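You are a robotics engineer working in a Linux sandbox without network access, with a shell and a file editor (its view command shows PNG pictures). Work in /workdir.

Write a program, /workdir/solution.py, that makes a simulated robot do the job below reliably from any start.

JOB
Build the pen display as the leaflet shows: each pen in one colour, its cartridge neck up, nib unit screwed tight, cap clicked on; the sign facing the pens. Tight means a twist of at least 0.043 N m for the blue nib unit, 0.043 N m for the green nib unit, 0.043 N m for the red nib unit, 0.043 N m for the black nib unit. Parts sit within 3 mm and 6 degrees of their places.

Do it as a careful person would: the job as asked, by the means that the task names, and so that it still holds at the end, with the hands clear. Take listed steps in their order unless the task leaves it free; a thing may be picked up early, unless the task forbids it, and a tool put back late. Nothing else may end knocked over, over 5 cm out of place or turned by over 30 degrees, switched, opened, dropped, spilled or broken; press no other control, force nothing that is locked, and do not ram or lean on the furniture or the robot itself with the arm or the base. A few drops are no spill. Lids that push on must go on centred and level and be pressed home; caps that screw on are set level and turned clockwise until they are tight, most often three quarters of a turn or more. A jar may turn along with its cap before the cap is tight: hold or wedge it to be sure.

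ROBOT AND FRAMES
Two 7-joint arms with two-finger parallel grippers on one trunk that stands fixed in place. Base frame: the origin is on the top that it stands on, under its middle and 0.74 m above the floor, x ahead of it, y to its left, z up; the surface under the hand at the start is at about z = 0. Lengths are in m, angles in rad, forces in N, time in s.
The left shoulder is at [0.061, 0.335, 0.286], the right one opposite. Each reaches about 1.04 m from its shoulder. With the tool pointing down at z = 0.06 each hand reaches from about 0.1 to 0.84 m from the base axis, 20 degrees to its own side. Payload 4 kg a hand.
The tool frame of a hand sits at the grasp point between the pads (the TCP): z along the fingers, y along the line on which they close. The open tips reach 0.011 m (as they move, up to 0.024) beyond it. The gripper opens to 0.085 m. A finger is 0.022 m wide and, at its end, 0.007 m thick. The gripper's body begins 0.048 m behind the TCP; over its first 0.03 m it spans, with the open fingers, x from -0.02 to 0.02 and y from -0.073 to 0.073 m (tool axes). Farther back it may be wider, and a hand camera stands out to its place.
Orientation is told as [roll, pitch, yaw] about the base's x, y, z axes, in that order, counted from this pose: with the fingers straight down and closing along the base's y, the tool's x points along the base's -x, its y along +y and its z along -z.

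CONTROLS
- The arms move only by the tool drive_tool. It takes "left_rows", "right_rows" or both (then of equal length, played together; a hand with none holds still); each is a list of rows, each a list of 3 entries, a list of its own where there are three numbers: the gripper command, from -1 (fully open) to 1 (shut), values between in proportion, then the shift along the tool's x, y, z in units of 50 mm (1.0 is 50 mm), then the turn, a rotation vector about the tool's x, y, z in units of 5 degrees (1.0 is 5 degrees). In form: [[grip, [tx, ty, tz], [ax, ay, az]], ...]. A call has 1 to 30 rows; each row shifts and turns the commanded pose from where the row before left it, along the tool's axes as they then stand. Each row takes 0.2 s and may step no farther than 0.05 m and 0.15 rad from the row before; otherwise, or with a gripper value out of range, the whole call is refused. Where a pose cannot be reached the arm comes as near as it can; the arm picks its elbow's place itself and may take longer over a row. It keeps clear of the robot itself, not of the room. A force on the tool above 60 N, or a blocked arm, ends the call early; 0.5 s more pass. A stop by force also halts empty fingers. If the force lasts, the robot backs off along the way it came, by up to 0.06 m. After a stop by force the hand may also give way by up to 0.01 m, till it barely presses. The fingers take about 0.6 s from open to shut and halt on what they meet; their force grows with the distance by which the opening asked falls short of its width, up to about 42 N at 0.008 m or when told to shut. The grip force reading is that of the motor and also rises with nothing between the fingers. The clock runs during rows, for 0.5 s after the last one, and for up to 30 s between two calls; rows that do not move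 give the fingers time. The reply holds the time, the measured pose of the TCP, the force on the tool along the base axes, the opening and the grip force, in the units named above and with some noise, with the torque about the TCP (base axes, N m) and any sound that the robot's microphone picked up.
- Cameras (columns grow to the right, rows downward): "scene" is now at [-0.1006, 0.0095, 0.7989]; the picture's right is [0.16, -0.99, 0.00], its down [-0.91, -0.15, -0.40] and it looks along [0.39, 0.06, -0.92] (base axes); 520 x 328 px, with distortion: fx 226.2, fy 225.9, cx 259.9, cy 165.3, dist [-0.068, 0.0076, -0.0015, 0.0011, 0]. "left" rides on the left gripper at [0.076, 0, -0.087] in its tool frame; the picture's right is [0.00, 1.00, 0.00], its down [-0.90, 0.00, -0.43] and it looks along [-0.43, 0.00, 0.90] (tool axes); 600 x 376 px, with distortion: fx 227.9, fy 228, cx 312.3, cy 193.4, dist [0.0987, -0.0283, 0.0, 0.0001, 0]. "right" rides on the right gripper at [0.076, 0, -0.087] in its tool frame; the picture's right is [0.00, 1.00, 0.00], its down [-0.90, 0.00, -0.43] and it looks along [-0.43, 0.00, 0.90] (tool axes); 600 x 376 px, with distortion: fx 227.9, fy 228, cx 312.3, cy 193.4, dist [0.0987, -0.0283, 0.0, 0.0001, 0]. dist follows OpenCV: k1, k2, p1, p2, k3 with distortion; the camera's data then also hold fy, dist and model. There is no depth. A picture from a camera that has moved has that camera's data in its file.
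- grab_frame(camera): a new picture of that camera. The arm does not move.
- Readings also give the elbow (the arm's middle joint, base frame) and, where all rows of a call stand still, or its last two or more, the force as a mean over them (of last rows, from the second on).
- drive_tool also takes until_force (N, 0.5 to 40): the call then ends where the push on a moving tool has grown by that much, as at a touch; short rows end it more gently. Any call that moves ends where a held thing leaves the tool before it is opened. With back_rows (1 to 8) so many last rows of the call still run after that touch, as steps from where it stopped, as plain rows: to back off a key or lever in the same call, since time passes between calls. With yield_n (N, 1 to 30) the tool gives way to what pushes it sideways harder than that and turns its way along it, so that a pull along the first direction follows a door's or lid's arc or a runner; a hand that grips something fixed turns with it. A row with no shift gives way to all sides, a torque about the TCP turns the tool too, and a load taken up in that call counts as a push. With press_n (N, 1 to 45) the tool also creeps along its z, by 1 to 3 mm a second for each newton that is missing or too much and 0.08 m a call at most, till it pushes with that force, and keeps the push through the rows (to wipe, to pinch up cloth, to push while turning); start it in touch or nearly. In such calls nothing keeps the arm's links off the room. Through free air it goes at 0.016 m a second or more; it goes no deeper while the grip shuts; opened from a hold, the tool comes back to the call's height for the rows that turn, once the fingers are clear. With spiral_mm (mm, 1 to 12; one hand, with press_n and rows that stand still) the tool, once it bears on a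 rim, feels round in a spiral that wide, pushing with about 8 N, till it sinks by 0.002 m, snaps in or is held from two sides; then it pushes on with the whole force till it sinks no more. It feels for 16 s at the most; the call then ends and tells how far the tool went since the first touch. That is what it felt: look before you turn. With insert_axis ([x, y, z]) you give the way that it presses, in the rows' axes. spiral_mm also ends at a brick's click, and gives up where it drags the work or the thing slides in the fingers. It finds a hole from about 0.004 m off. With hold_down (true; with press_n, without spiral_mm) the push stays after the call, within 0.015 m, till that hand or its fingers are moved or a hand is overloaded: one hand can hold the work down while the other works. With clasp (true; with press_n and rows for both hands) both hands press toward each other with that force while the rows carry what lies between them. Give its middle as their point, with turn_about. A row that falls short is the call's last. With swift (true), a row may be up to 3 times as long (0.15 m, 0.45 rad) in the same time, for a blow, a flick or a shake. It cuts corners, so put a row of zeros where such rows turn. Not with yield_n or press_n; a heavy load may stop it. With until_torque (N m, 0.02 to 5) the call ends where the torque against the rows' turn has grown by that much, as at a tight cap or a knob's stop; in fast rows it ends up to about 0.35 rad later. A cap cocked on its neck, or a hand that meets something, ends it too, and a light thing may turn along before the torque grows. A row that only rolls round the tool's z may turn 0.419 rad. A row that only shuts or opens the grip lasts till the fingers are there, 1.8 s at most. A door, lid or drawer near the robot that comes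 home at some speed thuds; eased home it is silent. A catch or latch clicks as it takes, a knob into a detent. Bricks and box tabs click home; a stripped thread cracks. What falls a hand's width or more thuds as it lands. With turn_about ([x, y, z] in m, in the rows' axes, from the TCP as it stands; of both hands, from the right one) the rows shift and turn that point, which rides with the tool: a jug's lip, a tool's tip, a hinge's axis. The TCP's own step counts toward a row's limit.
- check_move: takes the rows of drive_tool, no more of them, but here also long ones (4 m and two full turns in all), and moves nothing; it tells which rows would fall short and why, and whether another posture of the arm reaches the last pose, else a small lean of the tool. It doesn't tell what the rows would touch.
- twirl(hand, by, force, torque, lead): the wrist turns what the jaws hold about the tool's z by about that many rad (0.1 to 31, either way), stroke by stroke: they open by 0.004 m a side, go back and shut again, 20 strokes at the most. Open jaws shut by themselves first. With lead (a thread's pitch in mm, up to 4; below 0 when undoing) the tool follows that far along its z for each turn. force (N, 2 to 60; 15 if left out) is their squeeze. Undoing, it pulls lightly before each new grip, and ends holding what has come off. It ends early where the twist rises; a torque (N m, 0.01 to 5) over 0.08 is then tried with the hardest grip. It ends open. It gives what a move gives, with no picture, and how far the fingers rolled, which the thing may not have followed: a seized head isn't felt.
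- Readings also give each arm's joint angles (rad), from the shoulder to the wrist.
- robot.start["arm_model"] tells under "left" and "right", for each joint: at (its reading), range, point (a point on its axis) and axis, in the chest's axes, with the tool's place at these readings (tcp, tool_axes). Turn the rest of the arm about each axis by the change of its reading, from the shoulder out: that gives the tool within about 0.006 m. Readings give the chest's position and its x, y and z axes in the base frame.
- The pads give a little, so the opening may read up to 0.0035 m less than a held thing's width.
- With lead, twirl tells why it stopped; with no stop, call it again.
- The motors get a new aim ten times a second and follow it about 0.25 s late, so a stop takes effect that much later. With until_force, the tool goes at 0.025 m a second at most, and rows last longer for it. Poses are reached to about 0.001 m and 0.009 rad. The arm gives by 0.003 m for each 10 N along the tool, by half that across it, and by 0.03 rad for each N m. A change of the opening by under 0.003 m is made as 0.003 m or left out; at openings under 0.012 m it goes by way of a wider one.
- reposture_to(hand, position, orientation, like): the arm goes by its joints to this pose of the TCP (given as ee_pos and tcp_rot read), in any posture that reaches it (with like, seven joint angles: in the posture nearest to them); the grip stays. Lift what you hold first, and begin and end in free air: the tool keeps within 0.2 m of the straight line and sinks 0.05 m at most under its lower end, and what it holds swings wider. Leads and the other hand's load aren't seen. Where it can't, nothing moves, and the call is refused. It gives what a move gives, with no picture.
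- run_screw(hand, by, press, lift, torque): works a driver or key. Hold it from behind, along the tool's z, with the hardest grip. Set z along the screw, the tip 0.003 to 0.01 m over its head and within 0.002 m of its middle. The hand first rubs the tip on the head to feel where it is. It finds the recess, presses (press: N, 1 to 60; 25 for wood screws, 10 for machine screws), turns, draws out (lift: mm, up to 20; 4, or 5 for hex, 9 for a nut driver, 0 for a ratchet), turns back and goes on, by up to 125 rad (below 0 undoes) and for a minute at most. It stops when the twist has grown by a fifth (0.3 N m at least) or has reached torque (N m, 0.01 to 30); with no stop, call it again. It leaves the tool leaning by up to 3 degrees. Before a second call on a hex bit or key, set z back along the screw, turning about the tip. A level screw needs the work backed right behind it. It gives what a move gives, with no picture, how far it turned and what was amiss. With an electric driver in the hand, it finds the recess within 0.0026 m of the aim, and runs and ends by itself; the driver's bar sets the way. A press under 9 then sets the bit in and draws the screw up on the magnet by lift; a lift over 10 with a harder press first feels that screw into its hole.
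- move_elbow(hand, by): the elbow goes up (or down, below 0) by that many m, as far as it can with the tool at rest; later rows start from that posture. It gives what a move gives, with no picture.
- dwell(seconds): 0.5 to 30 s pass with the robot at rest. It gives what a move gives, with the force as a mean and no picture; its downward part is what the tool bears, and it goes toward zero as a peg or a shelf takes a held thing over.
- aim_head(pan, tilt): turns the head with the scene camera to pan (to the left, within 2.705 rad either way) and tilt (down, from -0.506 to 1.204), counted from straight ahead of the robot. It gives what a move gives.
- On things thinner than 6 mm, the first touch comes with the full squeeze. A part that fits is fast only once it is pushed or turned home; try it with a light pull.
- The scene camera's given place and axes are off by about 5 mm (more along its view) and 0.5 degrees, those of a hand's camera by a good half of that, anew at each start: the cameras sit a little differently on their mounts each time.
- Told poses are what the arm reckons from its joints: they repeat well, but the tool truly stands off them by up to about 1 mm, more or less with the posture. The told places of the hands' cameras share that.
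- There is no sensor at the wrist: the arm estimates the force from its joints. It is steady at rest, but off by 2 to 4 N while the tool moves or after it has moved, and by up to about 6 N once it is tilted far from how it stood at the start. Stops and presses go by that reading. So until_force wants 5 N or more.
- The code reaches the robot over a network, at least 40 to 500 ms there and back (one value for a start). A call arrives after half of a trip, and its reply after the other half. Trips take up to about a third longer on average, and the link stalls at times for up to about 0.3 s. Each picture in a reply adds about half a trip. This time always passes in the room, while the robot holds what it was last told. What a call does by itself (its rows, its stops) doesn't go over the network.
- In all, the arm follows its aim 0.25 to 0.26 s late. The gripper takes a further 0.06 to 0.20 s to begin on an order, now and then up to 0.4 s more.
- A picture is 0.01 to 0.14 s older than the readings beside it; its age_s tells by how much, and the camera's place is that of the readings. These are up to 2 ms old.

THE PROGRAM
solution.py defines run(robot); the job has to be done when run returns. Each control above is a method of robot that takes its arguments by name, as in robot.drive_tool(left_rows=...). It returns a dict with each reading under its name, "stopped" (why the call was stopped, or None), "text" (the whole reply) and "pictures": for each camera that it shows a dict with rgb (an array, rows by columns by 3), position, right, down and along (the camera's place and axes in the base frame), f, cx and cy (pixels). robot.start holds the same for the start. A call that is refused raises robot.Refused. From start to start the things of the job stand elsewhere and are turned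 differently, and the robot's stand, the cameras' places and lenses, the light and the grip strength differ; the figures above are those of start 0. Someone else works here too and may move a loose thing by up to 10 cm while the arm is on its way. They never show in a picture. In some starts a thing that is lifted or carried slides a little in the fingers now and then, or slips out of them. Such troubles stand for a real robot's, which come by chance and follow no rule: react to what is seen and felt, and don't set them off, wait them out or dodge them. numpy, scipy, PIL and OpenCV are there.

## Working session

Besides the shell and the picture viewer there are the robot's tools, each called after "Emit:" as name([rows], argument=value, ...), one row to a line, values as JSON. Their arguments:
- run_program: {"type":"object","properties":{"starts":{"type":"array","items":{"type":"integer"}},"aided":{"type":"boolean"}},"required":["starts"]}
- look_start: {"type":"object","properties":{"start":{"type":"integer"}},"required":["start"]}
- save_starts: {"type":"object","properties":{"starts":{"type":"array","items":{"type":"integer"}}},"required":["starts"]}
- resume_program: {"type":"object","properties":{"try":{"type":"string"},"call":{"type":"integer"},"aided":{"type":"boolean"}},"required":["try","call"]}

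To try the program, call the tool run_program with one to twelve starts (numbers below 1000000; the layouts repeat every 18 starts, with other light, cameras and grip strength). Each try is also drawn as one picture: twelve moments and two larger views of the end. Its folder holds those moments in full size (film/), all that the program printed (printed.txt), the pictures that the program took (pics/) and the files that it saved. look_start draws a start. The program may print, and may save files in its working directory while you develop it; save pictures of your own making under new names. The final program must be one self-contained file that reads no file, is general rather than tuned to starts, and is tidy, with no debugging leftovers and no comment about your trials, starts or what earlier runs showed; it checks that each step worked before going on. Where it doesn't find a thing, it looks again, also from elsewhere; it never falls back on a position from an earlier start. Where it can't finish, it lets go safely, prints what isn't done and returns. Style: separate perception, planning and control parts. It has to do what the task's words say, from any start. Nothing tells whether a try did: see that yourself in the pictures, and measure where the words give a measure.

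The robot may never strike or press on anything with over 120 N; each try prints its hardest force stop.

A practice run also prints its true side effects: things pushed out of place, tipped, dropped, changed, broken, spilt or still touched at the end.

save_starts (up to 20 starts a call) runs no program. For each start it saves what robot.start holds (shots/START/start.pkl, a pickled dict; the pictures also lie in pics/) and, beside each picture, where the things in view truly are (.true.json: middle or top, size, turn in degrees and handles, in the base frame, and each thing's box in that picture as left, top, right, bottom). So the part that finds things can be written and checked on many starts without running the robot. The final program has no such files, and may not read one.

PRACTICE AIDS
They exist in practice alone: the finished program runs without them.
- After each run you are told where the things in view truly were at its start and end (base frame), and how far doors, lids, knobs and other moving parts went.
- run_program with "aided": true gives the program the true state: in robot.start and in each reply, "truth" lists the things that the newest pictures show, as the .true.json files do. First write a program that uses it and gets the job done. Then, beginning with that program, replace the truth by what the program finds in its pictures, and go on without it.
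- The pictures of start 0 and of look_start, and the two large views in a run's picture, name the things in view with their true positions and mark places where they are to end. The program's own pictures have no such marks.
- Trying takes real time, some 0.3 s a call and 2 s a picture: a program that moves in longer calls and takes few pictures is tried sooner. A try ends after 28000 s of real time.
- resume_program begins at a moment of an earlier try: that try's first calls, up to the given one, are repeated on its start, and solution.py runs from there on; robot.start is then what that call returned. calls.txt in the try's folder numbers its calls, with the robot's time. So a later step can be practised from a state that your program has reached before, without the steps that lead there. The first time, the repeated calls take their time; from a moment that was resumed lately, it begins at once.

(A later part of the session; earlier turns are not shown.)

```bash
cd /workdir && wc -l solution.py dev/src/* && ls
```

```text
  2285 solution.py
    98 dev/src/00_head.py
   247 dev/src/10_shapes.py
   146 dev/src/20_views.py
   149 dev/src/22_edges.py
   204 dev/src/24_parts.py
   211 dev/src/28_scene.py
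    96 dev/src/40_kinematics.py
   110 dev/src/42_routes.py
   317 dev/src/44_grasps.py
   130 dev/src/50_control.py
   123 dev/src/52_eyes.py
   263 dev/src/54_skills.py
   120 dev/src/60_job.py
  4499 total
dev
pics
runs
shots
solution.py
start0
truth.py
```

```bash
cd /workdir && cat dev/src/60_job* dev/lg.sh
```

```text
# ======================================================================================================
# The job
# ======================================================================================================

PATIENCE = 20


class Job:
    """Works through the leaflet's steps in their order, and checks each before the next."""

    def __init__(self, robot):
        self.worker = Worker(robot)
        self.scene = self.worker.scene
        self.fastened, self.redone, self.done = set(), set(), set()
        self.effort = dict.fromkeys(self.scene.parts, 0)

    def advance(self, part):
        """Takes the next step toward having a part in its place."""
        worker, hand = self.worker, part.carrier
        if part.place is None:
            worker.search(part)
        elif part.carrier is self.scene.stand:
            if part.kind is NIB:
                worker.screw(part)
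            elif not worker.press(part) or part.kind is CAP and part not in worker.clicked:
                raise Setback(f'the {part.name} did not go home')
            self.fastened.add(part)
        elif hand not in worker.hands:
            worker.pick(part)
        elif upright_in_hand(part.place) and can_seat(hand, part.kind, self.scene.seat(part), part.place):
            worker.set_in(hand)
            if part.kind not in (NIB, CAP) or part in worker.clicked:
                self.fastened.add(part)
        elif not upright_in_hand(part.place) and takeover(part.kind, part.place, hand.gap) is not None:
            worker.hand_over(hand)
        else:
            worker.set_down(hand)

    def urgency(self, part):
        """A part in hand or on the stand comes first, then the one that is easiest to grasp."""
        if part.place is None:
            return 30 + 3 * self.effort[part]
        if part.carrier is self.scene.stand or part.carrier in self.worker.hands:
            return -1
        return min((grasp.cost for grasp in self.worker.grasps(part)), default=25) + 3 * max(self.effort[part] - 2, 0)

    def check(self, parts):
        """Looks at a step's parts from several sides. One that seems to stand too high is fastened once more."""
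        scene = self.scene
        middle = np.mean([transform(scene.seat(part), part.kind.length * Z) for part in parts], axis=0)
        views = self.worker.look(self.worker.nearest_hand(middle), middle + 0.06 * np.array([Y, -X, -Y]), 0.17)
        if not scene.follow(scene.stand, views):
            self.worker.recover_stand()
            raise Setback('the stand was not where it had been seen')
        for part in parts:
            pose = scene.seated(part, views)
            if pose is not None and (origin(pose)[2] < origin(scene.seat(part))[2] + 3 * MM or part in self.redone):
                self.done.add(part)
            else:
                self.fastened.discard(part)
                self.done.discard(part)
                self.redone |= set() if pose is None else {part}
                part.put(pose, scene.stand if pose is not None else None)

    def complete(self, kind):
        """Carries out one step of the leaflet; False if a part's patience has run out."""
        parts = [part for part in self.scene.parts if part.kind is kind]
        while not self.done.issuperset(parts):
            checkpoint(self)  # DEV
            left = [part for part in parts if part not in self.fastened]
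            part = min(left, key=self.urgency) if left else min(parts, key=self.effort.get)
            self.effort[part] += 1
            if self.effort[part] > PATIENCE:
                return False
            try:
                note('==', part.name if left else 'check', self.effort[part])  # DEV
                self.advance(part) if left else self.check(parts)
            except Setback as setback:
                print(f'Setback: {setback}.')
        return True

    def carry_out(self):
        for _ in range(3):
            try:
                if resumed(self): break  # DEV
                self.worker.survey()
                break
            except Setback as setback:
                print(f'Setback: {setback}.')
        else:
            return
        for kind in LEAFLET_STEPS:
            if not self.complete(kind):
                return

    def wind_up(self):
        """Puts down whatever is still held, takes the hands clear and tells what isn't done."""
        for hand in sorted(self.worker.hands, key=lambda hand: not hand.held):
            for _ in range(3):
                try:
                    if hand.held:
                        self.worker.set_down(hand)
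                    self.worker.park(hand)
                    break
                except Setback as setback:
                    print(f'Setback: {setback}.')
        missing = [part.name for part in self.scene.parts if part not in self.done]
        print('Not done: ' + ', '.join(missing) + '.' if missing else 'The display is built.')


def run(robot):
    robot = watched(robot)  # DEV
    job = Job(robot)
    try:
        job.carry_out()
    except robot.Refused as refusal:
        print(f'The robot refused a call: {refusal}')
    job.wind_up()
#!/bin/bash
# lg.sh RUN from to [pattern to drop]
awk -v a=${2:-0} -v b=${3:-99999} '$1+0>=a && $1+0<=b && $2 ~ /^[0-9.]+$/' /workdir/runs/$1*/log.txt | grep -Ev "${4:-settle|follow|move_elbow}" | sed -E 's/ +/ /g; s/\[ /[/g; s/ \]/]/g' | cut -c1-${W:-150}
```

```bash
cd /workdir && cat dev/src/50_control.py dev/src/52_eyes.py
```

```text
# ======================================================================================================
# Control
# ======================================================================================================

TOOL_DOWN = np.diag([-1.0, 1, -1])
EMPTY_GAP = 1.2 * MM
ELBOW_UP = [0, 0.3, 0, 1.7, 0, 1.1, 0]


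class Setback(Exception):
    """A step didn't work out. What is known is up to date, and the work can be taken up again from there."""


class Hand:
    """One arm with its gripper and camera: its readings and its elementary moves."""

    def __init__(self, robot, readings, name):
        self.robot, self.readings, self.name = robot, readings, name
        self.side = 1 if name == 'left' else -1
        self.arm = Arm(readings['arm_model'][name], np.array(readings['chest position']))
        self.home = pose_along([0.33, self.side * 0.3, 0.36], -Z, X)
        self.parking = pose_along([0.27, self.side * 0.56, 0.36], -Z, heading(self.side * 30 * DEG))
        self.mount, self.command, self.held, self.other, self.heard = Mount(), -1.0, None, None, ''

    @property
    def pose(self):
        pose = shift(self.readings[self.name + '_ee_pos'])
        pose[:3, :3] = Rotation.from_euler('xyz', self.readings[self.name + '_tcp_rot']).as_matrix() @ TOOL_DOWN
        return pose

    @property
    def joints(self):
        return np.array(self.readings[self.name + '_joint angles'])

    @property
    def gap(self):
        return float(np.clip(self.readings[self.name + '_finger_gap'], 0, OPEN_GAP))

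    def call(self, control, **arguments):
        """Calls the robot, and notices if a part has left either hand meanwhile."""
        reply = getattr(self.robot, control)(**arguments)
        self.readings.update(reply)
        self.heard += str(reply.get('heard', ''))
        note_reply(self, control, reply)  # DEV
        for hand in (self, self.other):
            if hand.held and hand.gap < EMPTY_GAP:
                part, hand.held = hand.held, None
                part.put(None)
                raise Setback(f'the {part.name} slipped out of the fingers')
        return reply

    def drive(self, rows, **options):
        return self.call('drive_tool', **{self.name + '_rows': rows}, **options)

    def move(self, poses, **options):
        """Drives through the poses; gives the reason if the move was stopped on the way."""
        for first in range(0, len(poses), 30):
            chunk = poses[first:first + 30]
            previous = poses[first - 1] if first else self.pose
            steps = [inverse(a) @ b for a, b in zip([previous] + chunk, chunk)]
            rows = [[self.command, (origin(s) / 0.05).tolist(), (rotation_of(s) / (5 * DEG)).tolist()] for s in steps]
            stopped = self.drive(rows, **options)['stopped']
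            if stopped:
                return stopped
        return None

    def line(self, goal, step=0.03, **options):
        return self.move(interpolate(self.pose, goal, step), **options)

    def off(self, goal):
        """How far the tool stands off a pose, a degree counting as a millimetre."""
        return max(distance(self.pose, goal), np.linalg.norm(rotation_of(inverse(goal) @ self.pose)) / DEG * MM)

    def settle(self, goal, way=-Z):
        """Comes up to a pose nearby in ever shorter moves the same way, which keeps the joints' friction the same."""
        for back in (22 * MM, 11 * MM, 4 * MM, 0):
            if self.line(shift(-way * back) @ goal, 0.02, **({'until_force': 15} if back < 10 * MM else {})):
                raise Setback(f'the {self.name} hand met something')
            note('   settle', (origin(self.pose) - origin(goal) + way * back) / MM, rotation_of(self.pose @ inverse(goal)) / DEG)  # DEV
        if self.off(goal) > 3 * MM:
            raise Setback(f'the {self.name} hand fell short')

    def feel(self, goal, force=6):
        """Goes slowly toward a pose; True if it touched something on the way."""
        return bool(self.line(goal, 2.5 * MM, until_force=force))

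    def rise(self, height):
        self.line(shift(Z * height) @ self.pose, 0.02)

    def withdraw(self, length=STAND_OFF):
        self.line(self.pose @ shift(-Z * length), 0.02)

    def wait(self, rows, **options):
        return self.drive([[self.command, [0, 0, 0], [0, 0, 0]]] * rows, **options)

    def open(self, gap):
        """Lets go of whatever the hand holds and sets its opening; at zero it grips."""
        self.held, command = None, float(np.clip(1 - 2 * gap / OPEN_GAP, -1, 1))
        if command != self.command:
            self.command = command
            self.wait(1)

    def view(self):
        self.call('dwell', seconds=0.5)
        picture = self.robot.grab_frame(camera=self.name)['pictures'][self.name]
        return View(picture, self.mount, [(hand.pose, hand.gap) for hand in (self, self.other)])

    def travel(self, goal, things, then=()):
        """Goes to a pose on a way that is free of the things; False if there is none."""
        route = plan_route(self, goal, list(then), things)
        if route is None:
            return False
        if self.move(route[1]) or self.off(goal) > 10 * MM:
            self.go_home()
            raise Setback(f'the {self.name} arm did not get where it was sent')
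        if self.arm.lean(self.joints) > 0.5:
            self.call('move_elbow', hand=self.name, by=0.3)
        return True

    def go_home(self):
        """Brings the arm back to its usual posture by its joints, high over the table."""
        self.rise(max(0.3 - origin(self.pose)[2], 0.02))
        orientation = Rotation.from_matrix(self.home[:3, :3] @ TOOL_DOWN).as_euler('xyz')
        try:
            self.call('reposture_to', hand=self.name, position=origin(self.home).tolist(),
                      orientation=orientation.tolist(), like=ELBOW_UP)
        except self.robot.Refused:
            self.line(pose_along(origin(self.home), -Z, self.pose[:3, 0] + 0.1 * X))


UNSEEN = Thing('whatever stands on the table', Shape([box((0, 800), (-800, 800), (0, 115), 'grey')]), np.eye(4))
OVERVIEW = {'left': ((0.34, 0.4), (0.34, 0.2), (0.34, 0.2), (0.3, 0), (0.3, 0)),
            'right': ((0.3, -0.45), (0.3, -0.25), (0.46, -0.45), (0.34, -0.25), (0.3, -0.05), (0.3, -0.05))}
SWEEP = ((0.3, -0.2), (0.3, -0.45), (0.3, 0.05), (0.3, 0.3), (0.45, -0.1), (0.15, -0.1), (0.35, 0.5))


class Lookout:
    """Moves the hands about the table and looks through their cameras, to keep the scene up to date."""

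    def __init__(self, robot):
        readings = dict(robot.start)
        self.hands = self.left, self.right = [Hand(robot, readings, name) for name in ('left', 'right')]
        self.left.other, self.right.other = self.right, self.left
        self.scene = Scene()

    def reach(self, hand, goal, then=()):
        unseen = [UNSEEN] if self.scene.part(SIGN, 'teal').last_seen is None else []
        return hand.travel(goal, self.scene.known(hand.held) + unseen, then)

    def park(self, hand):
        """Takes a hand out of the other's way."""
        if distance(hand.pose, hand.parking) > 0.03 and not self.reach(hand, hand.parking):
            hand.withdraw(0.05)
            if not self.reach(hand, hand.parking):
                hand.go_home()
                self.reach(hand, hand.parking)
        if not hand.held:
            hand.open(OPEN_GAP)

    def look(self, hand, targets, height, seen_from=()):
        """Views of places from a height above them, each from another side; those out of reach are left out."""
        self.park(hand.other)
        views, sides = [], list(seen_from)
        for target in targets:
            target = np.r_[target, 0][:3]
            options = outlooks(hand, target, self.scene.known(hand.held), height, [target + side for side in sides[-3:]])
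            if any(self.reach(hand, tool) for tool in options[:16]):
                views.append(hand.view())
                sides.append(views[-1].eye - target)
        return views

    def nearest_hand(self, place):
        """The empty hand that can best look at a place."""
        return min(self.hands, key=lambda hand: bool(hand.held) - hand.side * place[1] + 0.2 * distance(hand.pose, shift(
            np.r_[place[:2], 0.2])))

    def survey(self):
        """Finds the furniture, calibrates both cameras on the stand and finds the parts."""
        scene, views = self.scene, []
        for hand in self.hands:
            hand.line(shift([0.38, origin(hand.pose)[1], 0.36]) @ shift(-origin(hand.pose)) @ hand.pose, 0.045)
        for hand in self.hands:
            views += self.look(hand, OVERVIEW[hand.name], 0.34)
        if not all([scene.find_furniture(thing, views) for thing in scene.furniture[:2]]):
            raise Setback('the stand and the leaflet were not both seen')
        for hand in (self.right, self.left):
            for _ in range(3):
                close = self.look(hand, [scene.stand.centre] * 4, 0.23)
                scene.find_furniture(scene.stand, close[-2:])
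                if scene.calibrate(hand.mount, close):
                    break
            views += close
        for thing in scene.furniture[1:]:
            scene.find_furniture(thing, views)
        if scene.rack.place is None or scene.board.place is None:
            raise Setback('the rack and the peg board were not both seen')
        views += self.look(self.left, [scene.rack.centre] * 3, 0.23)
        scene.follow(scene.rack, views[-3:])
        scene.find([part for part in scene.parts if part.kind in (BARREL, CARTRIDGE, SIGN)], views, anywhere=False)
        around = [(0.11, 0.07), (0.11, -0.07), (0, -0.09), (-0.11, -0.07), (-0.11, 0.07), (0, 0.09)]
        close = self.look(self.right, transform(scene.board.pose, np.c_[around, np.zeros(6)]), 0.21)
        for thing in (scene.stand, scene.board, scene.tray):
            if thing.place is not None:
                scene.follow(thing, close)
        scene.find([part for part in scene.parts if part.place is None], views + close)

    def recover_stand(self):
        """Looks for the stand after it wasn't seen where it had been."""
        stand = self.scene.stand
        self.scene.follow(stand, self.look(self.nearest_hand(stand.centre), [stand.centre] * 2, 0.3))

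    def search(self, part):
        """Looks for a part where it was last seen, then all over the table."""
        places = [] if part.last_seen is None else [part.last_seen[:2]]
        for place in places + sorted(SWEEP, key=lambda place: np.linalg.norm(place - places[0]) if places else 0):
            hand = self.nearest_hand(place)
            self.park(hand)
            views = self.look(hand, np.add(place, [(0, 0), (0, 0.04), (0, -0.04), (0, 0)]), 0.23)
            self.scene.review(np.r_[place, 0], views, part, 0.15)
            self.scene.find([other for other in self.scene.parts if other.place is None], views)
            if part.place is not None:
                return
        raise Setback(f'the {part.name} was not found')

    def inspect(self, hand):
        """Measures with the other camera how a part sits upright in a hand.

        It is seen across the fingers and along them; the second view, in which the fingers centre it, shows by how
        much the two arms disagree.
        """
        part, viewer, station = hand.held, hand.other, offering(hand)
        self.park(viewer)
        if not self.reach(hand, station):
            raise Setback(f'the {part.name} could not be held out')
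        target, toward = transform(part.pose, Z * part.kind.top_grip / 2), unit([0, -hand.side, 1])
        eyes = [target + toward * (part.shape.high[1] + away) for away in (0.16, 0.18, 0.21)]
        if not any(self.reach(viewer, looking(eye, target, top)) for eye in eyes for top in (X, X + Z)):
            raise Setback(f'the {part.name} could not be looked at')
        first, tool = viewer.view(), hand.pose
        place, score = fit_held([first], [tool], part, IN_FINGERS)
        note('inspect', part.name, score, place_change(part.place, place))  # DEV
        if score < FAINT:
            raise Setback(f'the {part.name} was not made out in the fingers')
        part.place = centred(place)
        if self.reach(hand, station @ turn(Z * np.sign(station[:3, 1] @ toward) * -90 * DEG)):
            seen, score = fit_held([viewer.view()], [hand.pose], part, ACROSS_FINGERS)
            note('inspect2', score, place_change(centred(seen), seen), place_change(part.place, centred(seen)))  # DEV
            if score > FAINT:
                part.place = centred(seen)
                disagreement = hand.pose @ seen @ inverse(part.pose)
                part.place = centred(fit_held([first], [disagreement @ tool], part, IN_FINGERS)[0])
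```

```bash
cd /workdir && cat dev/src/54_skills.py
```

```text
HOVER, ASIDE = 30 * MM, 22 * MM
HOME_WITHIN = 11 * MM
TIGHT = 0.1
THREAD_LEAD, THREAD_TURNS = 2 * MM, 3
PROBES = [0 * X] + [radius * MM * heading(angle * DEG) for radius, angles in (
    (1.2, (0, 180, 90, 270)), (1.9, (45, 225, 135, 315)), (2.8, (0, 180, 90, 270))) for angle in angles]


class Worker(Lookout):
    """The skills of the two hands."""

    def __init__(self, robot):
        super().__init__(robot)
        self.tried = {part: [] for part in self.scene.parts}
        self.clicked = set()

    def grasps(self, part):
        return plan_grasps(self.hands, part, self.scene.seat(part), self.scene.known(part), self.tried[part])

    def approaches(self, part):
        """The best grasps of a part or, if it is hemmed in, the best ways to draw it out."""
        grasps = self.grasps(part)
        cramped = not grasps or grasps[0].room < 1.5 * MM and len(self.tried[part]) % 4 < 3
        if cramped and axis(part.pose)[2] < 0.5 and part.kind is not SIGN:
            grasps = plan_drags(self.hands, part, self.scene.known(part)) or grasps
        if not grasps:
            raise Setback(f'no way was found to take hold of the {part.name}')
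        return grasps

    def spread(self, hand, approach):
        """Sets the opening that an approach needs, clear of all things."""
        gap = approach.grip.opening if isinstance(approach, Grasp) else 0
        if clearance(transform(hand.pose, tool_points(round(gap / MM), False)), self.scene.known(), AMPLE) < AMPLE:
            hand.rise(STAND_OFF)
        hand.open(gap)

    def come_near(self, hand, outer, inner):
        """Goes to a pose in front of a part, unless the hand is about there already; False if there is no way."""
        return hand.off(outer) < 12 * MM and hand.arm.follow(hand.joints, interpolate(hand.pose, inner)) or self.reach(
            hand, outer, [inner])

    def pick(self, part):
        """Goes near a part and looks at it afresh; then picks it up, or else makes room around it."""
        options, views = self.approaches(part), []
        hand = options[0].hand
        self.park(hand.other)
        self.spread(hand, options[0])
        if not part.carrier:
            views += self.look(hand, [part.centre], 0.17, [origin(options[0].stand_off @ CAMERA_IN_TOOL) - part.centre])
        if not any(self.reach(hand, option.stand_off, [option.tool]) for option in options if option.hand is hand):
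            self.tried[part] += [option.tool for option in options[:3]]
            raise Setback(f'there was no way to the {part.name}')
        views.append(hand.view())
        self.scene.review(part.centre, views, part)
        if not self.scene.confirm(part, views):
            raise Setback(f'the {part.name} was not where it had been seen')
        options = self.approaches(part)
        for option in options:
            if option.hand is hand and option.cost < options[0].cost + 4 and self.come_near(hand, option.stand_off, option.tool):
                self.tried[part].append(option.tool)
                self.spread(hand, option)
                return self.take(part, option) if isinstance(option, Grasp) else self.draw_out(part, option)
        raise Setback(f'the {part.name} called for another approach')

    def take(self, part, grasp):
        hand, tool, grip = grasp.hand, grasp.tool, grasp.grip
        note('take', part.name, hand.name, grasp.cost, grasp.room / MM, grip.cost, grip.opening / MM)  # DEV
        hand.settle(tool @ shift(-Z * 35 * MM), axis(tool))
        if hand.feel(tool, 8) and distance(hand.pose, tool) > 2 * MM:
            hand.withdraw()
            raise Setback(f'the fingers met something on the way to the {part.name}')
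        hand.open(0)
        note('shut', hand.gap / MM, grip.width / MM, origin(inverse(tool) @ hand.pose) / MM)  # DEV
        if not max(grip.width - 5.7 * MM, EMPTY_GAP) < hand.gap < grip.width + 5.7 * MM:
            hand.open(grip.opening)
            hand.withdraw()
            raise Setback(f'the fingers did not close on the {part.name}')
        standing = axis(part.pose)[2] > 0.9
        part.put(hand.pose @ gripped(inverse(hand.pose) @ part.pose, part.kind, hand.gap), hand)
        hand.held = part
        if standing:
            hand.rise(0.09)
        else:
            hand.withdraw(0.09)

    def draw_out(self, part, drag):
        """Rolls or pushes a part that lies against something toward the open."""
        hand, tool = drag.hand, drag.tool
        hand.settle(tool @ shift(-Z * 14 * MM), axis(tool))
        touched = bool(hand.line(tool @ shift(Z * 5 * MM * drag.rolling), 1.2 * MM, until_force=5.5))
        note('drag', part.name, hand.name, drag.rolling, drag.cost, drag.move / MM, touched, origin(inverse(tool) @ hand.pose) / MM)  # DEV
        if touched >= drag.rolling and origin(inverse(tool) @ hand.pose)[2] > -3 * MM:
            hand.line(shift(drag.stroke) @ hand.pose, 2.5 * MM, until_force=15)
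            part.put(shift(drag.move) @ part.pose)
        hand.withdraw()

    def hand_over(self, giver):
        """Passes a part that is held from the side to the other hand, which takes it by its upper end."""
        part, taker = giver.held, giver.other
        self.park(taker)
        if not self.reach(giver, offering(giver)):
            raise Setback(f'the {part.name} could not be held out')
        views = [giver.view()]
        part.place = fit_held(views, [giver.pose], part, IN_FINGERS)[0]
        width = top_grip(part.kind)[1]
        taker.open(width + 14 * MM)
        for _ in range(2):
            if (relative := takeover(part.kind, part.place, giver.gap)) is None:
                return
            tools = sorted((giver.pose @ relative @ turn(Z * roll) for roll in (0, np.pi)),
                           key=lambda tool: awkwardness(taker, tool))
            tool = next((tool for tool in tools if self.come_near(taker, tool @ shift(-Z * 0.065), tool)), None)
            if tool is None:
                raise Setback(f'the {taker.name} hand could not get to the {part.name}')
            if len(views) == 1:
                views.append(taker.view())
                place, score = fit_held(views, [giver.pose] * 2, part, IN_FINGERS + [0, 0.5 * MM, 0, 0, 0, 0])
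                note('handover', part.name, score, place_change(part.place, place))  # DEV
                part.place = place
        taker.settle(tool @ shift(-Z * 38 * MM), axis(tool))
        if taker.feel(tool, 8) and distance(taker.pose, tool) > 5 * MM:
            taker.withdraw()
            raise Setback(f'the {taker.name} hand met something on the way to the {part.name}')
        taker.open(0)
        note('shut', taker.gap / MM, width / MM, origin(inverse(tool) @ taker.pose) / MM)  # DEV
        if not width - 4 * MM < taker.gap < width + 5.7 * MM:
            taker.open(width + 14 * MM)
            taker.withdraw()
            raise Setback(f'the {taker.name} hand did not get hold of the {part.name}')
        part.put(taker.pose @ gripped(inverse(taker.pose) @ part.pose, part.kind, taker.gap), taker)
        giver.held, taker.held = None, part
        giver.open(giver.gap + 25 * MM)
        giver.withdraw()

    def set_down(self, hand):
        """Puts what a hand holds down on a free bit of the table."""
        part = hand.held
        self.park(hand.other)
        for tool in free_places(hand, self.scene.known(part)):
            if self.reach(hand, shift(Z * STAND_OFF) @ tool, [tool]):
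                hand.line(shift(Z * 15 * MM) @ tool)
                hand.feel(shift(-Z * 4 * MM) @ tool)
                part.put(part.pose)
                hand.open(hand.gap + 14 * MM)
                hand.withdraw()
                return
        raise Setback(f'there was no free place for the {part.name}')

    def hover(self, hands, part, place, opening):
        """Brings a hand over a seat as if it held the part at a place in its fingers, and looks at the seat afresh.

        Gives the hand, its view, and the pose in which it would have the part at the seat.
        """
        scene, kind = self.scene, part.kind
        above = shift(Z * (kind.entry - kind.seat + HOVER))
        for hand, yaw in seatings(hands, kind, scene.seat(part), place, opening, scene.known(part)):
            self.park(hand.other)
            tool = scene.seat(part) @ turn(Z * yaw) @ inverse(place)
            if any(self.reach(hand, above @ tool @ shift(Y * aside), [tool]) for aside in (ASIDE, -ASIDE, 0)):
                view = hand.view()
                if not scene.follow(scene.stand, [view]):
                    self.recover_stand()
                    raise Setback('the stand was not where it had been seen')
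                if kind in (CARTRIDGE, NIB, CAP):
                    scene.follow_barrel(part.colour, view)
                fresh = scene.seat(part) @ turn(Z * yaw) @ inverse(place)
                note('hover', hand.name, (origin(fresh) - origin(tool)) / MM)  # DEV
                if distance(fresh, tool) > 10 * MM:
                    raise Setback('the stand had been moved')
                return hand, view, fresh
        raise Setback(f'there was no way to the place of the {part.name}')

    def set_in(self, hand):
        """Lowers the part that a hand holds upright into its seat and lets go of it."""
        part, kind = hand.held, hand.held.kind
        for _ in range(2):
            self.inspect(hand)
            _, view, tool = self.hover([hand], part, part.place, hand.gap + 12 * MM)
            seat = tool @ part.place
            if confirm_held(part, view):
                break
        tool = seat @ inverse(part.place)
        hand.settle(shift(Z * (kind.entry - kind.seat + 4 * MM)) @ tool)
        hand.heard = ''
        if not self.lower(hand, tool):
            hand.line(shift(Z * (kind.entry - kind.seat + HOVER)) @ tool)
            raise Setback(f'the {part.name} did not go in')
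        if 'snap' in hand.heard:
            self.clicked.add(part)
        self.scene.delivered.add(part)
        part.put(shift(Z * THREAD_LEAD * THREAD_TURNS * (kind is NIB)) @ seat, self.scene.stand)
        hand.open(hand.gap + 12 * MM)
        hand.withdraw()

    def lower(self, hand, tool):
        """Feels a held part down to its seat; False if it stays on a rim.

        The stand's holes are found by rubbing. A pen would lean along with that, so there the part is lifted each time.
        """
        def height():
            return origin(hand.pose)[2] - origin(tool)[2]

        on_pen = hand.held.kind in (CARTRIDGE, NIB, CAP)
        for attempt, aside in enumerate(PROBES if on_pen else PROBES[:1]):
            if attempt:
                hand.rise(4 * MM)
                hand.line(shift(aside + Z * (height() + 2 * MM)) @ tool)
            hand.feel(shift(aside - Z * 3 * MM) @ tool)
            note('lowered', hand.held.name, aside / MM, (origin(hand.pose) - origin(tool)) / MM)  # DEV
            if height() < HOME_WITHIN:
                return True
        if not on_pen:
            hand.wait(2, press_n=8, spiral_mm=3, insert_axis=(-hand.pose[2, :3]).tolist())
            note('spiral', (origin(hand.pose) - origin(tool)) / MM)  # DEV
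        return height() < HOME_WITHIN

    def screw(self, nib):
        """Screws a nib unit that sits on its barrel tight."""
        grip, width = top_grip(NIB)
        hand, view, tool = self.hover(self.hands, nib, inverse(grip), width + 12 * MM)
        hand.open(width + 12 * MM)
        height = origin(nib.pose)[2] - origin(self.scene.seat(nib))[2]
        hand.settle(shift(Z * (height + 25 * MM)) @ tool)
        if hand.feel(shift(Z * height) @ tool, 8):
            hand.withdraw()
            raise Setback(f'the fingers met something on the way to the {nib.name}')
        nib.put(self.scene.seat(nib), self.scene.stand)
        stops, left = 0, 2 * np.pi * THREAD_TURNS + 2
        for _ in range(6):
            reply = hand.call('twirl', hand=hand.name, by=max(left, 3), force=20, torque=TIGHT, lead=THREAD_LEAD / MM)
            left -= reply['fingers rolled']
            note('twirl', reply['fingers rolled'], reply['stopped'], hand.gap / MM, (origin(hand.pose) - origin(tool)) / MM)  # DEV
            stops = stops + 1 if 'twist' in (reply['stopped'] or '') and (not stops or reply['fingers rolled'] < 0.5) else 0
            if stops == 2:
                break
        hand.command = 1 - 2 * hand.gap / OPEN_GAP
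        hand.withdraw()
        if stops < 2:
            raise Setback(f'the {nib.name} did not come tight')

    def press(self, part):
        """Presses a part home with the shut fingertips, a cap until it clicks; False if it stays too high."""
        place = inverse(pose_along(Z * (part.kind.length + fingertip(0)), -Z, Y))
        hand, _, tool = self.hover(self.hands, part, place, 0)
        hand.open(0)
        hand.settle(shift(Z * (origin(part.pose)[2] - origin(self.scene.seat(part))[2] + 10 * MM)) @ tool)
        hand.heard = ''
        if not hand.feel(shift(-Z * 6 * MM) @ tool):
            hand.rise(STAND_OFF)
            part.put(None)
            raise Setback(f'the {part.name} was not felt in its place')
        for force in (12, 19, 26, 33, 40, 45, 45) if part.kind is CAP and part not in self.clicked else (12,):
            if 'snap' not in hand.heard:
                hand.move([shift(Z * (origin(hand.pose)[2] - origin(tool)[2])) @ tool] * 8, press_n=force)
                note('press', force, hand.heard, (origin(hand.pose) - origin(tool)) / MM)  # DEV
        if 'snap' in hand.heard:
            self.clicked.add(part)
        height = origin(hand.pose)[2] - origin(tool)[2]
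        hand.rise(STAND_OFF)
        part.put(shift(Z * max(height - 2 * MM, 0)) @ self.scene.seat(part), self.scene.stand)
        return height < 2.5 * MM
```

```bash
cd /workdir && cat dev/src/44_grasps.py
```

```text
STAND_OFF = 75 * MM
STATION = np.array([0.33, 0, 0.26])
AMPLE = 4 * MM


@dataclass(frozen=True, eq=False)
class Grip:
    """A way to hold a part: the tool's pose in the part's frame, and a cost for how far it is from the best way."""
    cost: float
    tool: np.ndarray
    width: float
    opening: float

    def tips(self):
        """Points around the ends of the open fingers, in the part's frame."""
        return transform(self.tool, [(x, side * (self.opening / 2 + y), fingertip(self.opening))
                                     for x in np.linspace(-11, 11, 5) * MM for y in (0, 7.5 * MM) for side in (-1, 1)])


@dataclass
class Approach:
    """A pose of a hand at a part, to which it comes along its fingers."""
    cost: float
    hand: object
    tool: np.ndarray

    @property
    def stand_off(self):
        return self.tool @ shift(-Z * STAND_OFF)


@dataclass
class Grasp(Approach):
    """A grip applied to a part where it is, with the room that the fingers have there."""
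    grip: Grip
    room: float


@dataclass
class Drag(Approach):
    """A stroke of the shut fingertips that moves a lying part, by rolling or by pushing it."""
    stroke: np.ndarray
    move: np.ndarray
    rolling: bool


def top_grip(kind, extra=0.0, yaw=0.0, pitch=0.0):
    """The tool's pose over a part's upper end, the fingers closing along a direction, and the width that they meet."""
    height = kind.top_grip + extra
    width = kind.width(height, kind.length)
    return (pose_along(Z * height, -Z, heading(yaw + np.pi / 2)) @ turn(Y * pitch) @ shift(-Z * fingertip(width)), width)


def yaws_of(kind):
    return np.linspace(0, 2 * np.pi, kind.flats or 12, endpoint=False)


def upright_in_hand(place):
    return axis(place)[2] < -np.cos(42 * DEG) and abs(axis(place)[1]) < 0.25


def takeover(kind, place, gap):
    """The other hand's pose, in the holding tool's frame, for taking a part by its upper end; None without room."""
    holder = [Thing('gripper', gripper(round(gap / MM)), np.eye(4)), Thing('wrist', WRIST, np.eye(4))]
    for extra in np.array([0, 2, 4, 6]) * MM:
        tool, width = top_grip(kind, extra, np.pi / 2)
        tool = pose_along(origin(place), axis(place), Y) @ tool
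        poses = [tool @ shift(-Z * back) for back in (0, 0.02)]
        points = np.vstack([swept(poses, tool_points(round(width / MM) + more, True)) for more in (0, 14)])
        if clearance(points, holder, 2.5 * MM) > 2.4 * MM:
            return tool
    return None


@functools.cache
def top_grips(kind):
    """The ways to take a part by its upper end. Leaning ones serve where an upright hand can't reach."""
    return [Grip(extra / 4 + abs(pitch) / 12 + (spare < 12), *top_grip(kind, extra * MM, yaw, pitch * DEG),
                 kind.width(kind.top_grip, kind.length) + spare * MM)
            for extra, yaw, pitch, spare in itertools.product((0, 4), yaws_of(kind), range(-36, 37, 12), (14, 8))]


@functools.cache
def side_grips(kind):
    """The ways to pinch a part from the side, its frame's x pointing down. The best leave its upper end free."""
    grips, best = [], min(kind.top_grip - 14 * MM, kind.length / 2)
    heights = best + np.array([0, -3, -6, -10, -16, 3, 8, 14, 20, 27]) * MM
    for height, pitch, depth, flip in itertools.product(heights, (0, 15, -15, 30, -30), (6, 3.5, 1.5), (1, -1)):
        width = kind.width(height - 11 * MM, height + 11 * MM)
        if not -3 * MM < height < kind.length - 3 * MM or (depth == 1.5) != (width < 8 * MM) or width < 6 * MM:
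            continue
        tool = (pose_along(Z * height, X, flip * Z) @ turn(Y * pitch * DEG)
                @ shift(Z * (depth * MM - fingertip(width))))
        blocking = takeover(kind, inverse(shift(Z * 2 * MM) @ tool), width) is None
        cost = abs(height - best) / (10 * MM) + abs(pitch) / 20 + (depth == 3.5) + 6 * blocking
        for roll, spare, aside in itertools.product((0, 15, -15, 30, -30), (16, 11, 7), (0, 2.5, -2.5)):
            if spare > 7 or not aside:
                grips.append(Grip(cost + abs(roll) / 15 + (16 - spare) / 6 + abs(aside) / 3,
                                  turn(Z * roll * DEG) @ tool @ shift(Y * aside * MM), width, width + spare * MM))
    return grips


def crowding(room):
    """The cost of leaving the fingers little room."""
    return 0.5 * ((AMPLE - room) / MM) ** 2


def rough_grasps(kind, pose, things, most=np.inf):
    """Grips on a part, judged by the room at the fingertips alone: least cost, own cost, grip and tool pose."""
    frames = [(pose, top_grips(kind))]
    if axis(pose)[2] < 0.8 and kind is not SIGN:
        frames.append((pose_along(origin(pose), axis(pose), -Z), side_grips(kind)))
    options = []
    for frame, grips in frames:
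        grips = [grip for grip in grips if grip.cost < most]
        tools, tips = frame @ [grip.tool for grip in grips], transform(frame, [grip.tips for grip in grips])
        rooms = clearances(tips.reshape(-1, 3), things, AMPLE).reshape(len(grips), -1).min(1)
        rooms = np.minimum(rooms, tips[..., 2].min(1) + 1.5 * MM)
        tilts = np.arccos(np.clip(-tools[:, 2, 2], -1, 1)) / DEG
        costs = [grip.cost for grip in grips] + np.maximum(tilts - 15, 0) / 15
        options += [(costs[i] + crowding(rooms[i]), costs[i], grips[i], tools[i])
                    for i in np.flatnonzero((rooms > 0) & (tilts < 50))]
    return sorted(options, key=lambda option: option[0])


def room_for(tool, grip, things):
    """How far the fingers stay from other things as they come in and close."""
    wide, shut = (tool_points(round(gap / MM), True) for gap in (grip.opening, grip.width))
    room = AMPLE
    for points, back in ((wide, 0), (shut, 0), (wide, 0.012), (wide, 0.03), (wide, 0.05)):
        points = transform(tool @ shift(-Z * back), points)
        room = clearance(points, things, min(room, points[:, 2].min() + 1.5 * MM))
        if room < 0:
            break
    return room


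def effort(hand, tool):
    """The cost of working at a pose with a hand, which should keep to its own side."""
    return awkwardness(hand, tool) + 20 * max(-hand.side * origin(tool)[1], 0)


def seat_yaws(kind):
    return [0.0] if kind is SIGN else yaws_of(kind)


def can_seat(hand, kind, seat, place):
    return any(awkwardness(hand, seat @ turn(Z * yaw) @ inverse(place)) < np.inf for yaw in seat_yaws(kind))


def plan_grasps(hands, part, seat, things, tried=()):
    """The best few ways to pick a part up on its way to a seat, the best first."""
    kind, found = part.kind, []
    near = [thing for thing in things if np.linalg.norm(thing.centre - part.centre) < thing.shape.radius + 0.3]
    takers = [hand.other for hand in hands if can_seat(hand.other, kind, seat, inverse(top_grip(kind)[0]))]
    for least, cost, grip, tool in rough_grasps(kind, part.pose, near):
        if len(found) > 5 and least > found[5].cost:
            break
        able = [hand for hand in hands if least + effort(hand, tool) < (found[5].cost if len(found) > 5 else np.inf)
                and hand.arm.ease(tool @ shift(-Z * STAND_OFF)) > 0]
        if not able or (room := room_for(tool, grip, near)) < 0:
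            continue
        repeats = sum(np.abs(tool - other)[:3, :3].max() < 0.2 and distance(tool, other) < 8 * MM for other in tried)
        for hand in able:
            place = inverse(grip.tool)
            direct = can_seat(hand, kind, seat, place) if upright_in_hand(place) else hand.other in takers
            total = cost + crowding(room) + effort(hand, tool) + 3 * repeats + 8 * (not direct)
            found.append(Grasp(total, hand, tool, grip, room))
        found.sort(key=lambda grasp: grasp.cost)
    return found[:12]


def gripped(place, kind, gap):
    """A part's place once the fingers have closed and turned its flats, or else a barrel's corners, to them."""
    place = pose_along(origin(place) * [1, 0, 1], axis(place) * [1, 0, 1], Y if place[1, 0] > 0 else -Y)
    return place @ turn(Z * 30 * DEG * (kind is BARREL and gap > 18 * MM))


def drag_moves(part, things):
    """Level shifts along or across a lying part that lead, by one or two, to where it is easier to grasp."""
    def slides(start, line, lengths):
        for way in (line, -line):
            for length in range(4, lengths[-1] + 1, 4):
                if clearance(body + start + length * MM * way, things, AMPLE) < leeway:
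                    break
                if length in lengths:
                    yield length * MM * way

    def cost_after(*moves):
        grasps = rough_grasps(part.kind, shift(sum(moves)) @ part.pose, things, 2.5)
        return (grasps[0][0] if grasps else np.inf) + sum(2 + np.linalg.norm(move) / (30 * MM) for move in moves)

    body = transform(part.pose, part.shape.hull(4 * MM))
    body = body[body[:, 2] > body[:, 2].min() + 5 * MM]
    leeway, options = min(clearance(body, things, AMPLE), 0) - 0.7 * MM, []
    yaw = np.arctan2(axis(part.pose)[1], axis(part.pose)[0])
    lengths = ((12, 20, 32, 48, 68, 96), (8, 12, 16, 24, 36, 52))
    for quarter, askew in ((0, 0), (0, 12), (0, -12), (1, 0), (1, 20), (1, -20)):
        first, second = (heading(yaw + angle * DEG) for angle in (90 * quarter + askew, 90 - 90 * quarter))
        for move in slides(0, first, lengths[quarter]):
            cost = cost_after(move)
            further = [cost_after(move, more) for more in slides(move, second, lengths[1 - quarter])] if cost > 7 else []
            options.append((min([cost] + further) + abs(askew) / 12, move))
    return sorted((option for option in options if option[0] < np.inf), key=lambda option: option[0])


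class Face:
    """The end of the shut fingers, turned for a stroke: its frame has x ahead and z down, and leans away."""

    def __init__(self, ahead, quarter, lean, sway):
        self.cost = lean / 20 + abs(sway) / 15
        self.frame = pose_along(np.zeros(3), -Z, ahead) @ turn(-Y * lean * DEG) @ turn(X * sway * DEG)
        self.tool = self.frame @ turn(Z * quarter * 90 * DEG) @ shift(-Z * fingertip(0))
        self.half_length, half_width = np.roll([11 * MM, 7.5 * MM], quarter)
        self.lowest = -np.sign(self.frame[2, 1].round(3)) * half_width


def rolls(part, move, face):
    """Ways to roll a part sideways under the fingertips, as far as their end is long: cost, tool, stroke and move."""
    low, high, radius, *_ = max(part.kind.profile, key=lambda section: section[2] + (section[1] - section[0]) / 20)
    ahead, (forward, sideways, _) = unit(move), face.frame[:3, :3].T
    contact = transform(part.pose, Z * (low + high) / 2 * MM) + radius * MM * unit(np.cross(forward, np.cross(Z, ahead)))
    for length, aside in itertools.product(np.array([19, 13, 9, 5]) * MM, np.array([0, 5, -5]) * MM):
        if length < 2 * face.half_length and abs(ahead @ axis(part.pose)) < 0.1:
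            rolled = min(length - 1 * MM, np.linalg.norm(move))
            place = contact + (face.half_length - length) * forward + (aside - face.lowest) * sideways
            yield (abs(aside) / (8 * MM) + 3 * (np.linalg.norm(move) / rolled - 1), shift(place) @ face.tool,
                   rolled * (ahead + forward), rolled * ahead)


def pushes(part, move, face):
    """Ways to push a part from behind with the fingertips: cost, tool, stroke and move."""
    ahead, body = unit(move), transform(part.pose, part.shape.hull(2 * MM))
    top, fingers = body[:, 2].max(), transform(face.tool, tool_points(0, True))
    for depth in (10, 7, 4):
        tips = fingers[fingers[:, 2] < fingers[:, 2].min() + depth * MM]
        rear = ((body[body[:, 2] > top - (depth + 2) * MM] - part.centre) @ ahead).min()
        place = part.centre + (rear - 4 * MM - (tips @ ahead).max()) * ahead
        place[2] = top - depth * MM - tips[:, 2].min()
        for aside in np.arange(-7.5, 8, 2.5):
            yield (abs(aside) / 5 + (10 - depth) / 4, shift(place + aside * MM * np.cross(Z, ahead)) @ face.tool,
                   move + 4 * MM * ahead, move)


def room_along(tool, stroke, sinking, things):
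    """How far the shut fingers stay from other things as they come in, make a stroke and leave."""
    room, points = AMPLE, tool_points(0, True)
    for depths, group in (((sinking,), points[points[:, 2] > -25 * MM][::3]), ((sinking, -0.02, -0.05), points)):
        poses = [shift(share * stroke) @ tool @ shift(Z * depth) for depth in depths for share in np.linspace(0, 1, 5)]
        if room > 0:
            room = clearance(swept(poses, group), things, room)
    return room


def plan_drags(hands, part, things):
    """The best few ways to bring a hemmed-in part into the open, the best first."""
    near = [thing for thing in things if np.linalg.norm(thing.centre - part.centre) < thing.shape.radius + 0.35]
    options, found = [], []
    for later, wanted in drag_moves(part, near)[:12]:
        for turns in itertools.product(range(4), (0, 20, 35), (0, 12, -12, 25, -25)):
            face = Face(unit(wanted), *turns)
            options += [(later + face.cost + effort(hand, shift(part.centre) @ face.tool), hand, wanted, face)
                        for hand in hands]
    for least, hand, wanted, face in sorted(options, key=lambda option: option[0]):
        if least >= (found[5].cost if len(found) > 5 else np.inf):
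            break
        ways = [(*way, method is rolls) for method in (pushes, rolls) for way in method(part, wanted, face)]
        for cost, tool, stroke, move, rolling in ways:
            if least + cost < (found[5].cost if len(found) > 5 else np.inf):
                room = room_along(tool, stroke, 2 * MM * rolling, near)
                ends = [end @ shift(-Z * back) for end in (tool, shift(stroke) @ tool) for back in (0, STAND_OFF)]
                if room > 0.5 * MM and all(hand.arm.ease(end) > 0 for end in ends):
                    found.append(Drag(least + cost + crowding(room) / 2, hand, tool, stroke, move, rolling))
                    found.sort(key=lambda drag: drag.cost)
    return found[:8]


def offering(hand):
    """The pose in which a hand holds its part out at the station, for the other hand to see or to take."""
    place = hand.held.place
    if upright_in_hand(place):
        return pose_along(STATION, [0, -hand.side, -1], X) @ shift(-origin(place))
    lean = np.arccos(-axis(place)[2]) / 2
    inward = np.array([0, -hand.side * np.sin(lean), -np.cos(lean)])
    return pose_along(STATION, inward, np.sign(axis(place)[0]) * Z) @ shift(-origin(place))


def seatings(hands, kind, seat, place, opening, things):
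    """The hands, and the turns about its axis, with which a part at a place in the fingers can be brought to a seat."""
    options = []
    for hand, yaw in itertools.product(hands, seat_yaws(kind)):
        tool = seat @ turn(Z * yaw) @ inverse(place)
        room = clearance(transform(tool, tool_points(round(opening / MM), True)), things, 20 * MM)
        cost = max(awkwardness(hand, shift(Z * rise) @ tool) for rise in (0, 0.08)) + (20 - room / MM) / 8
        if room > 2 * MM and cost < np.inf:
            options.append((cost + 5 * distance(hand.pose, tool), hand, yaw))
    return [option[1:] for option in sorted(options, key=lambda option: option[0])]


def free_places(hand, things):
    """Poses of the tool that bring its part to rest on a clear bit of the table, the nearest first."""
    part = hand.held
    along = Z if upright_in_hand(part.place) else X
    level = pose_along(np.zeros(3), along, Y) @ inverse(pose_along(origin(part.place), axis(part.place), Y))
    level = level if level[2, 2] < 0 else turn(X * np.pi) @ level
    hull = transform(level @ part.place, part.shape.hull(4 * MM))
    level = shift(-np.r_[hull.mean(0)[:2], hull[:, 2].min()]) @ level
    spots = np.mgrid[0.16:0.45:0.02, -0.5:0.51:0.02, :1].reshape(3, -1).T
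    room = clearances(spots + 5 * MM * Z, things, 0.075)
    ease = np.array([hand.arm.ease(pose_along(spot, -Z, X)) for spot in spots])
    costs = np.linalg.norm(spots - origin(hand.pose), axis=1) + 20 * (0.075 - room) + 10 * np.maximum(0.04 - ease, 0)
    tools = [shift(spot) @ turn(Z * yaw) @ level for spot in spots[np.argsort(costs)[:24:3]] for yaw in yaws_of(BARREL)]
    body = np.vstack([tool_points(round(hand.gap / MM) + 12, False), transform(part.place, part.shape.hull(4 * MM))])
    return [tool for tool in tools if awkwardness(hand, tool) < 2 and clearance(transform(tool, body), things, 0.01) > 0.005]
```

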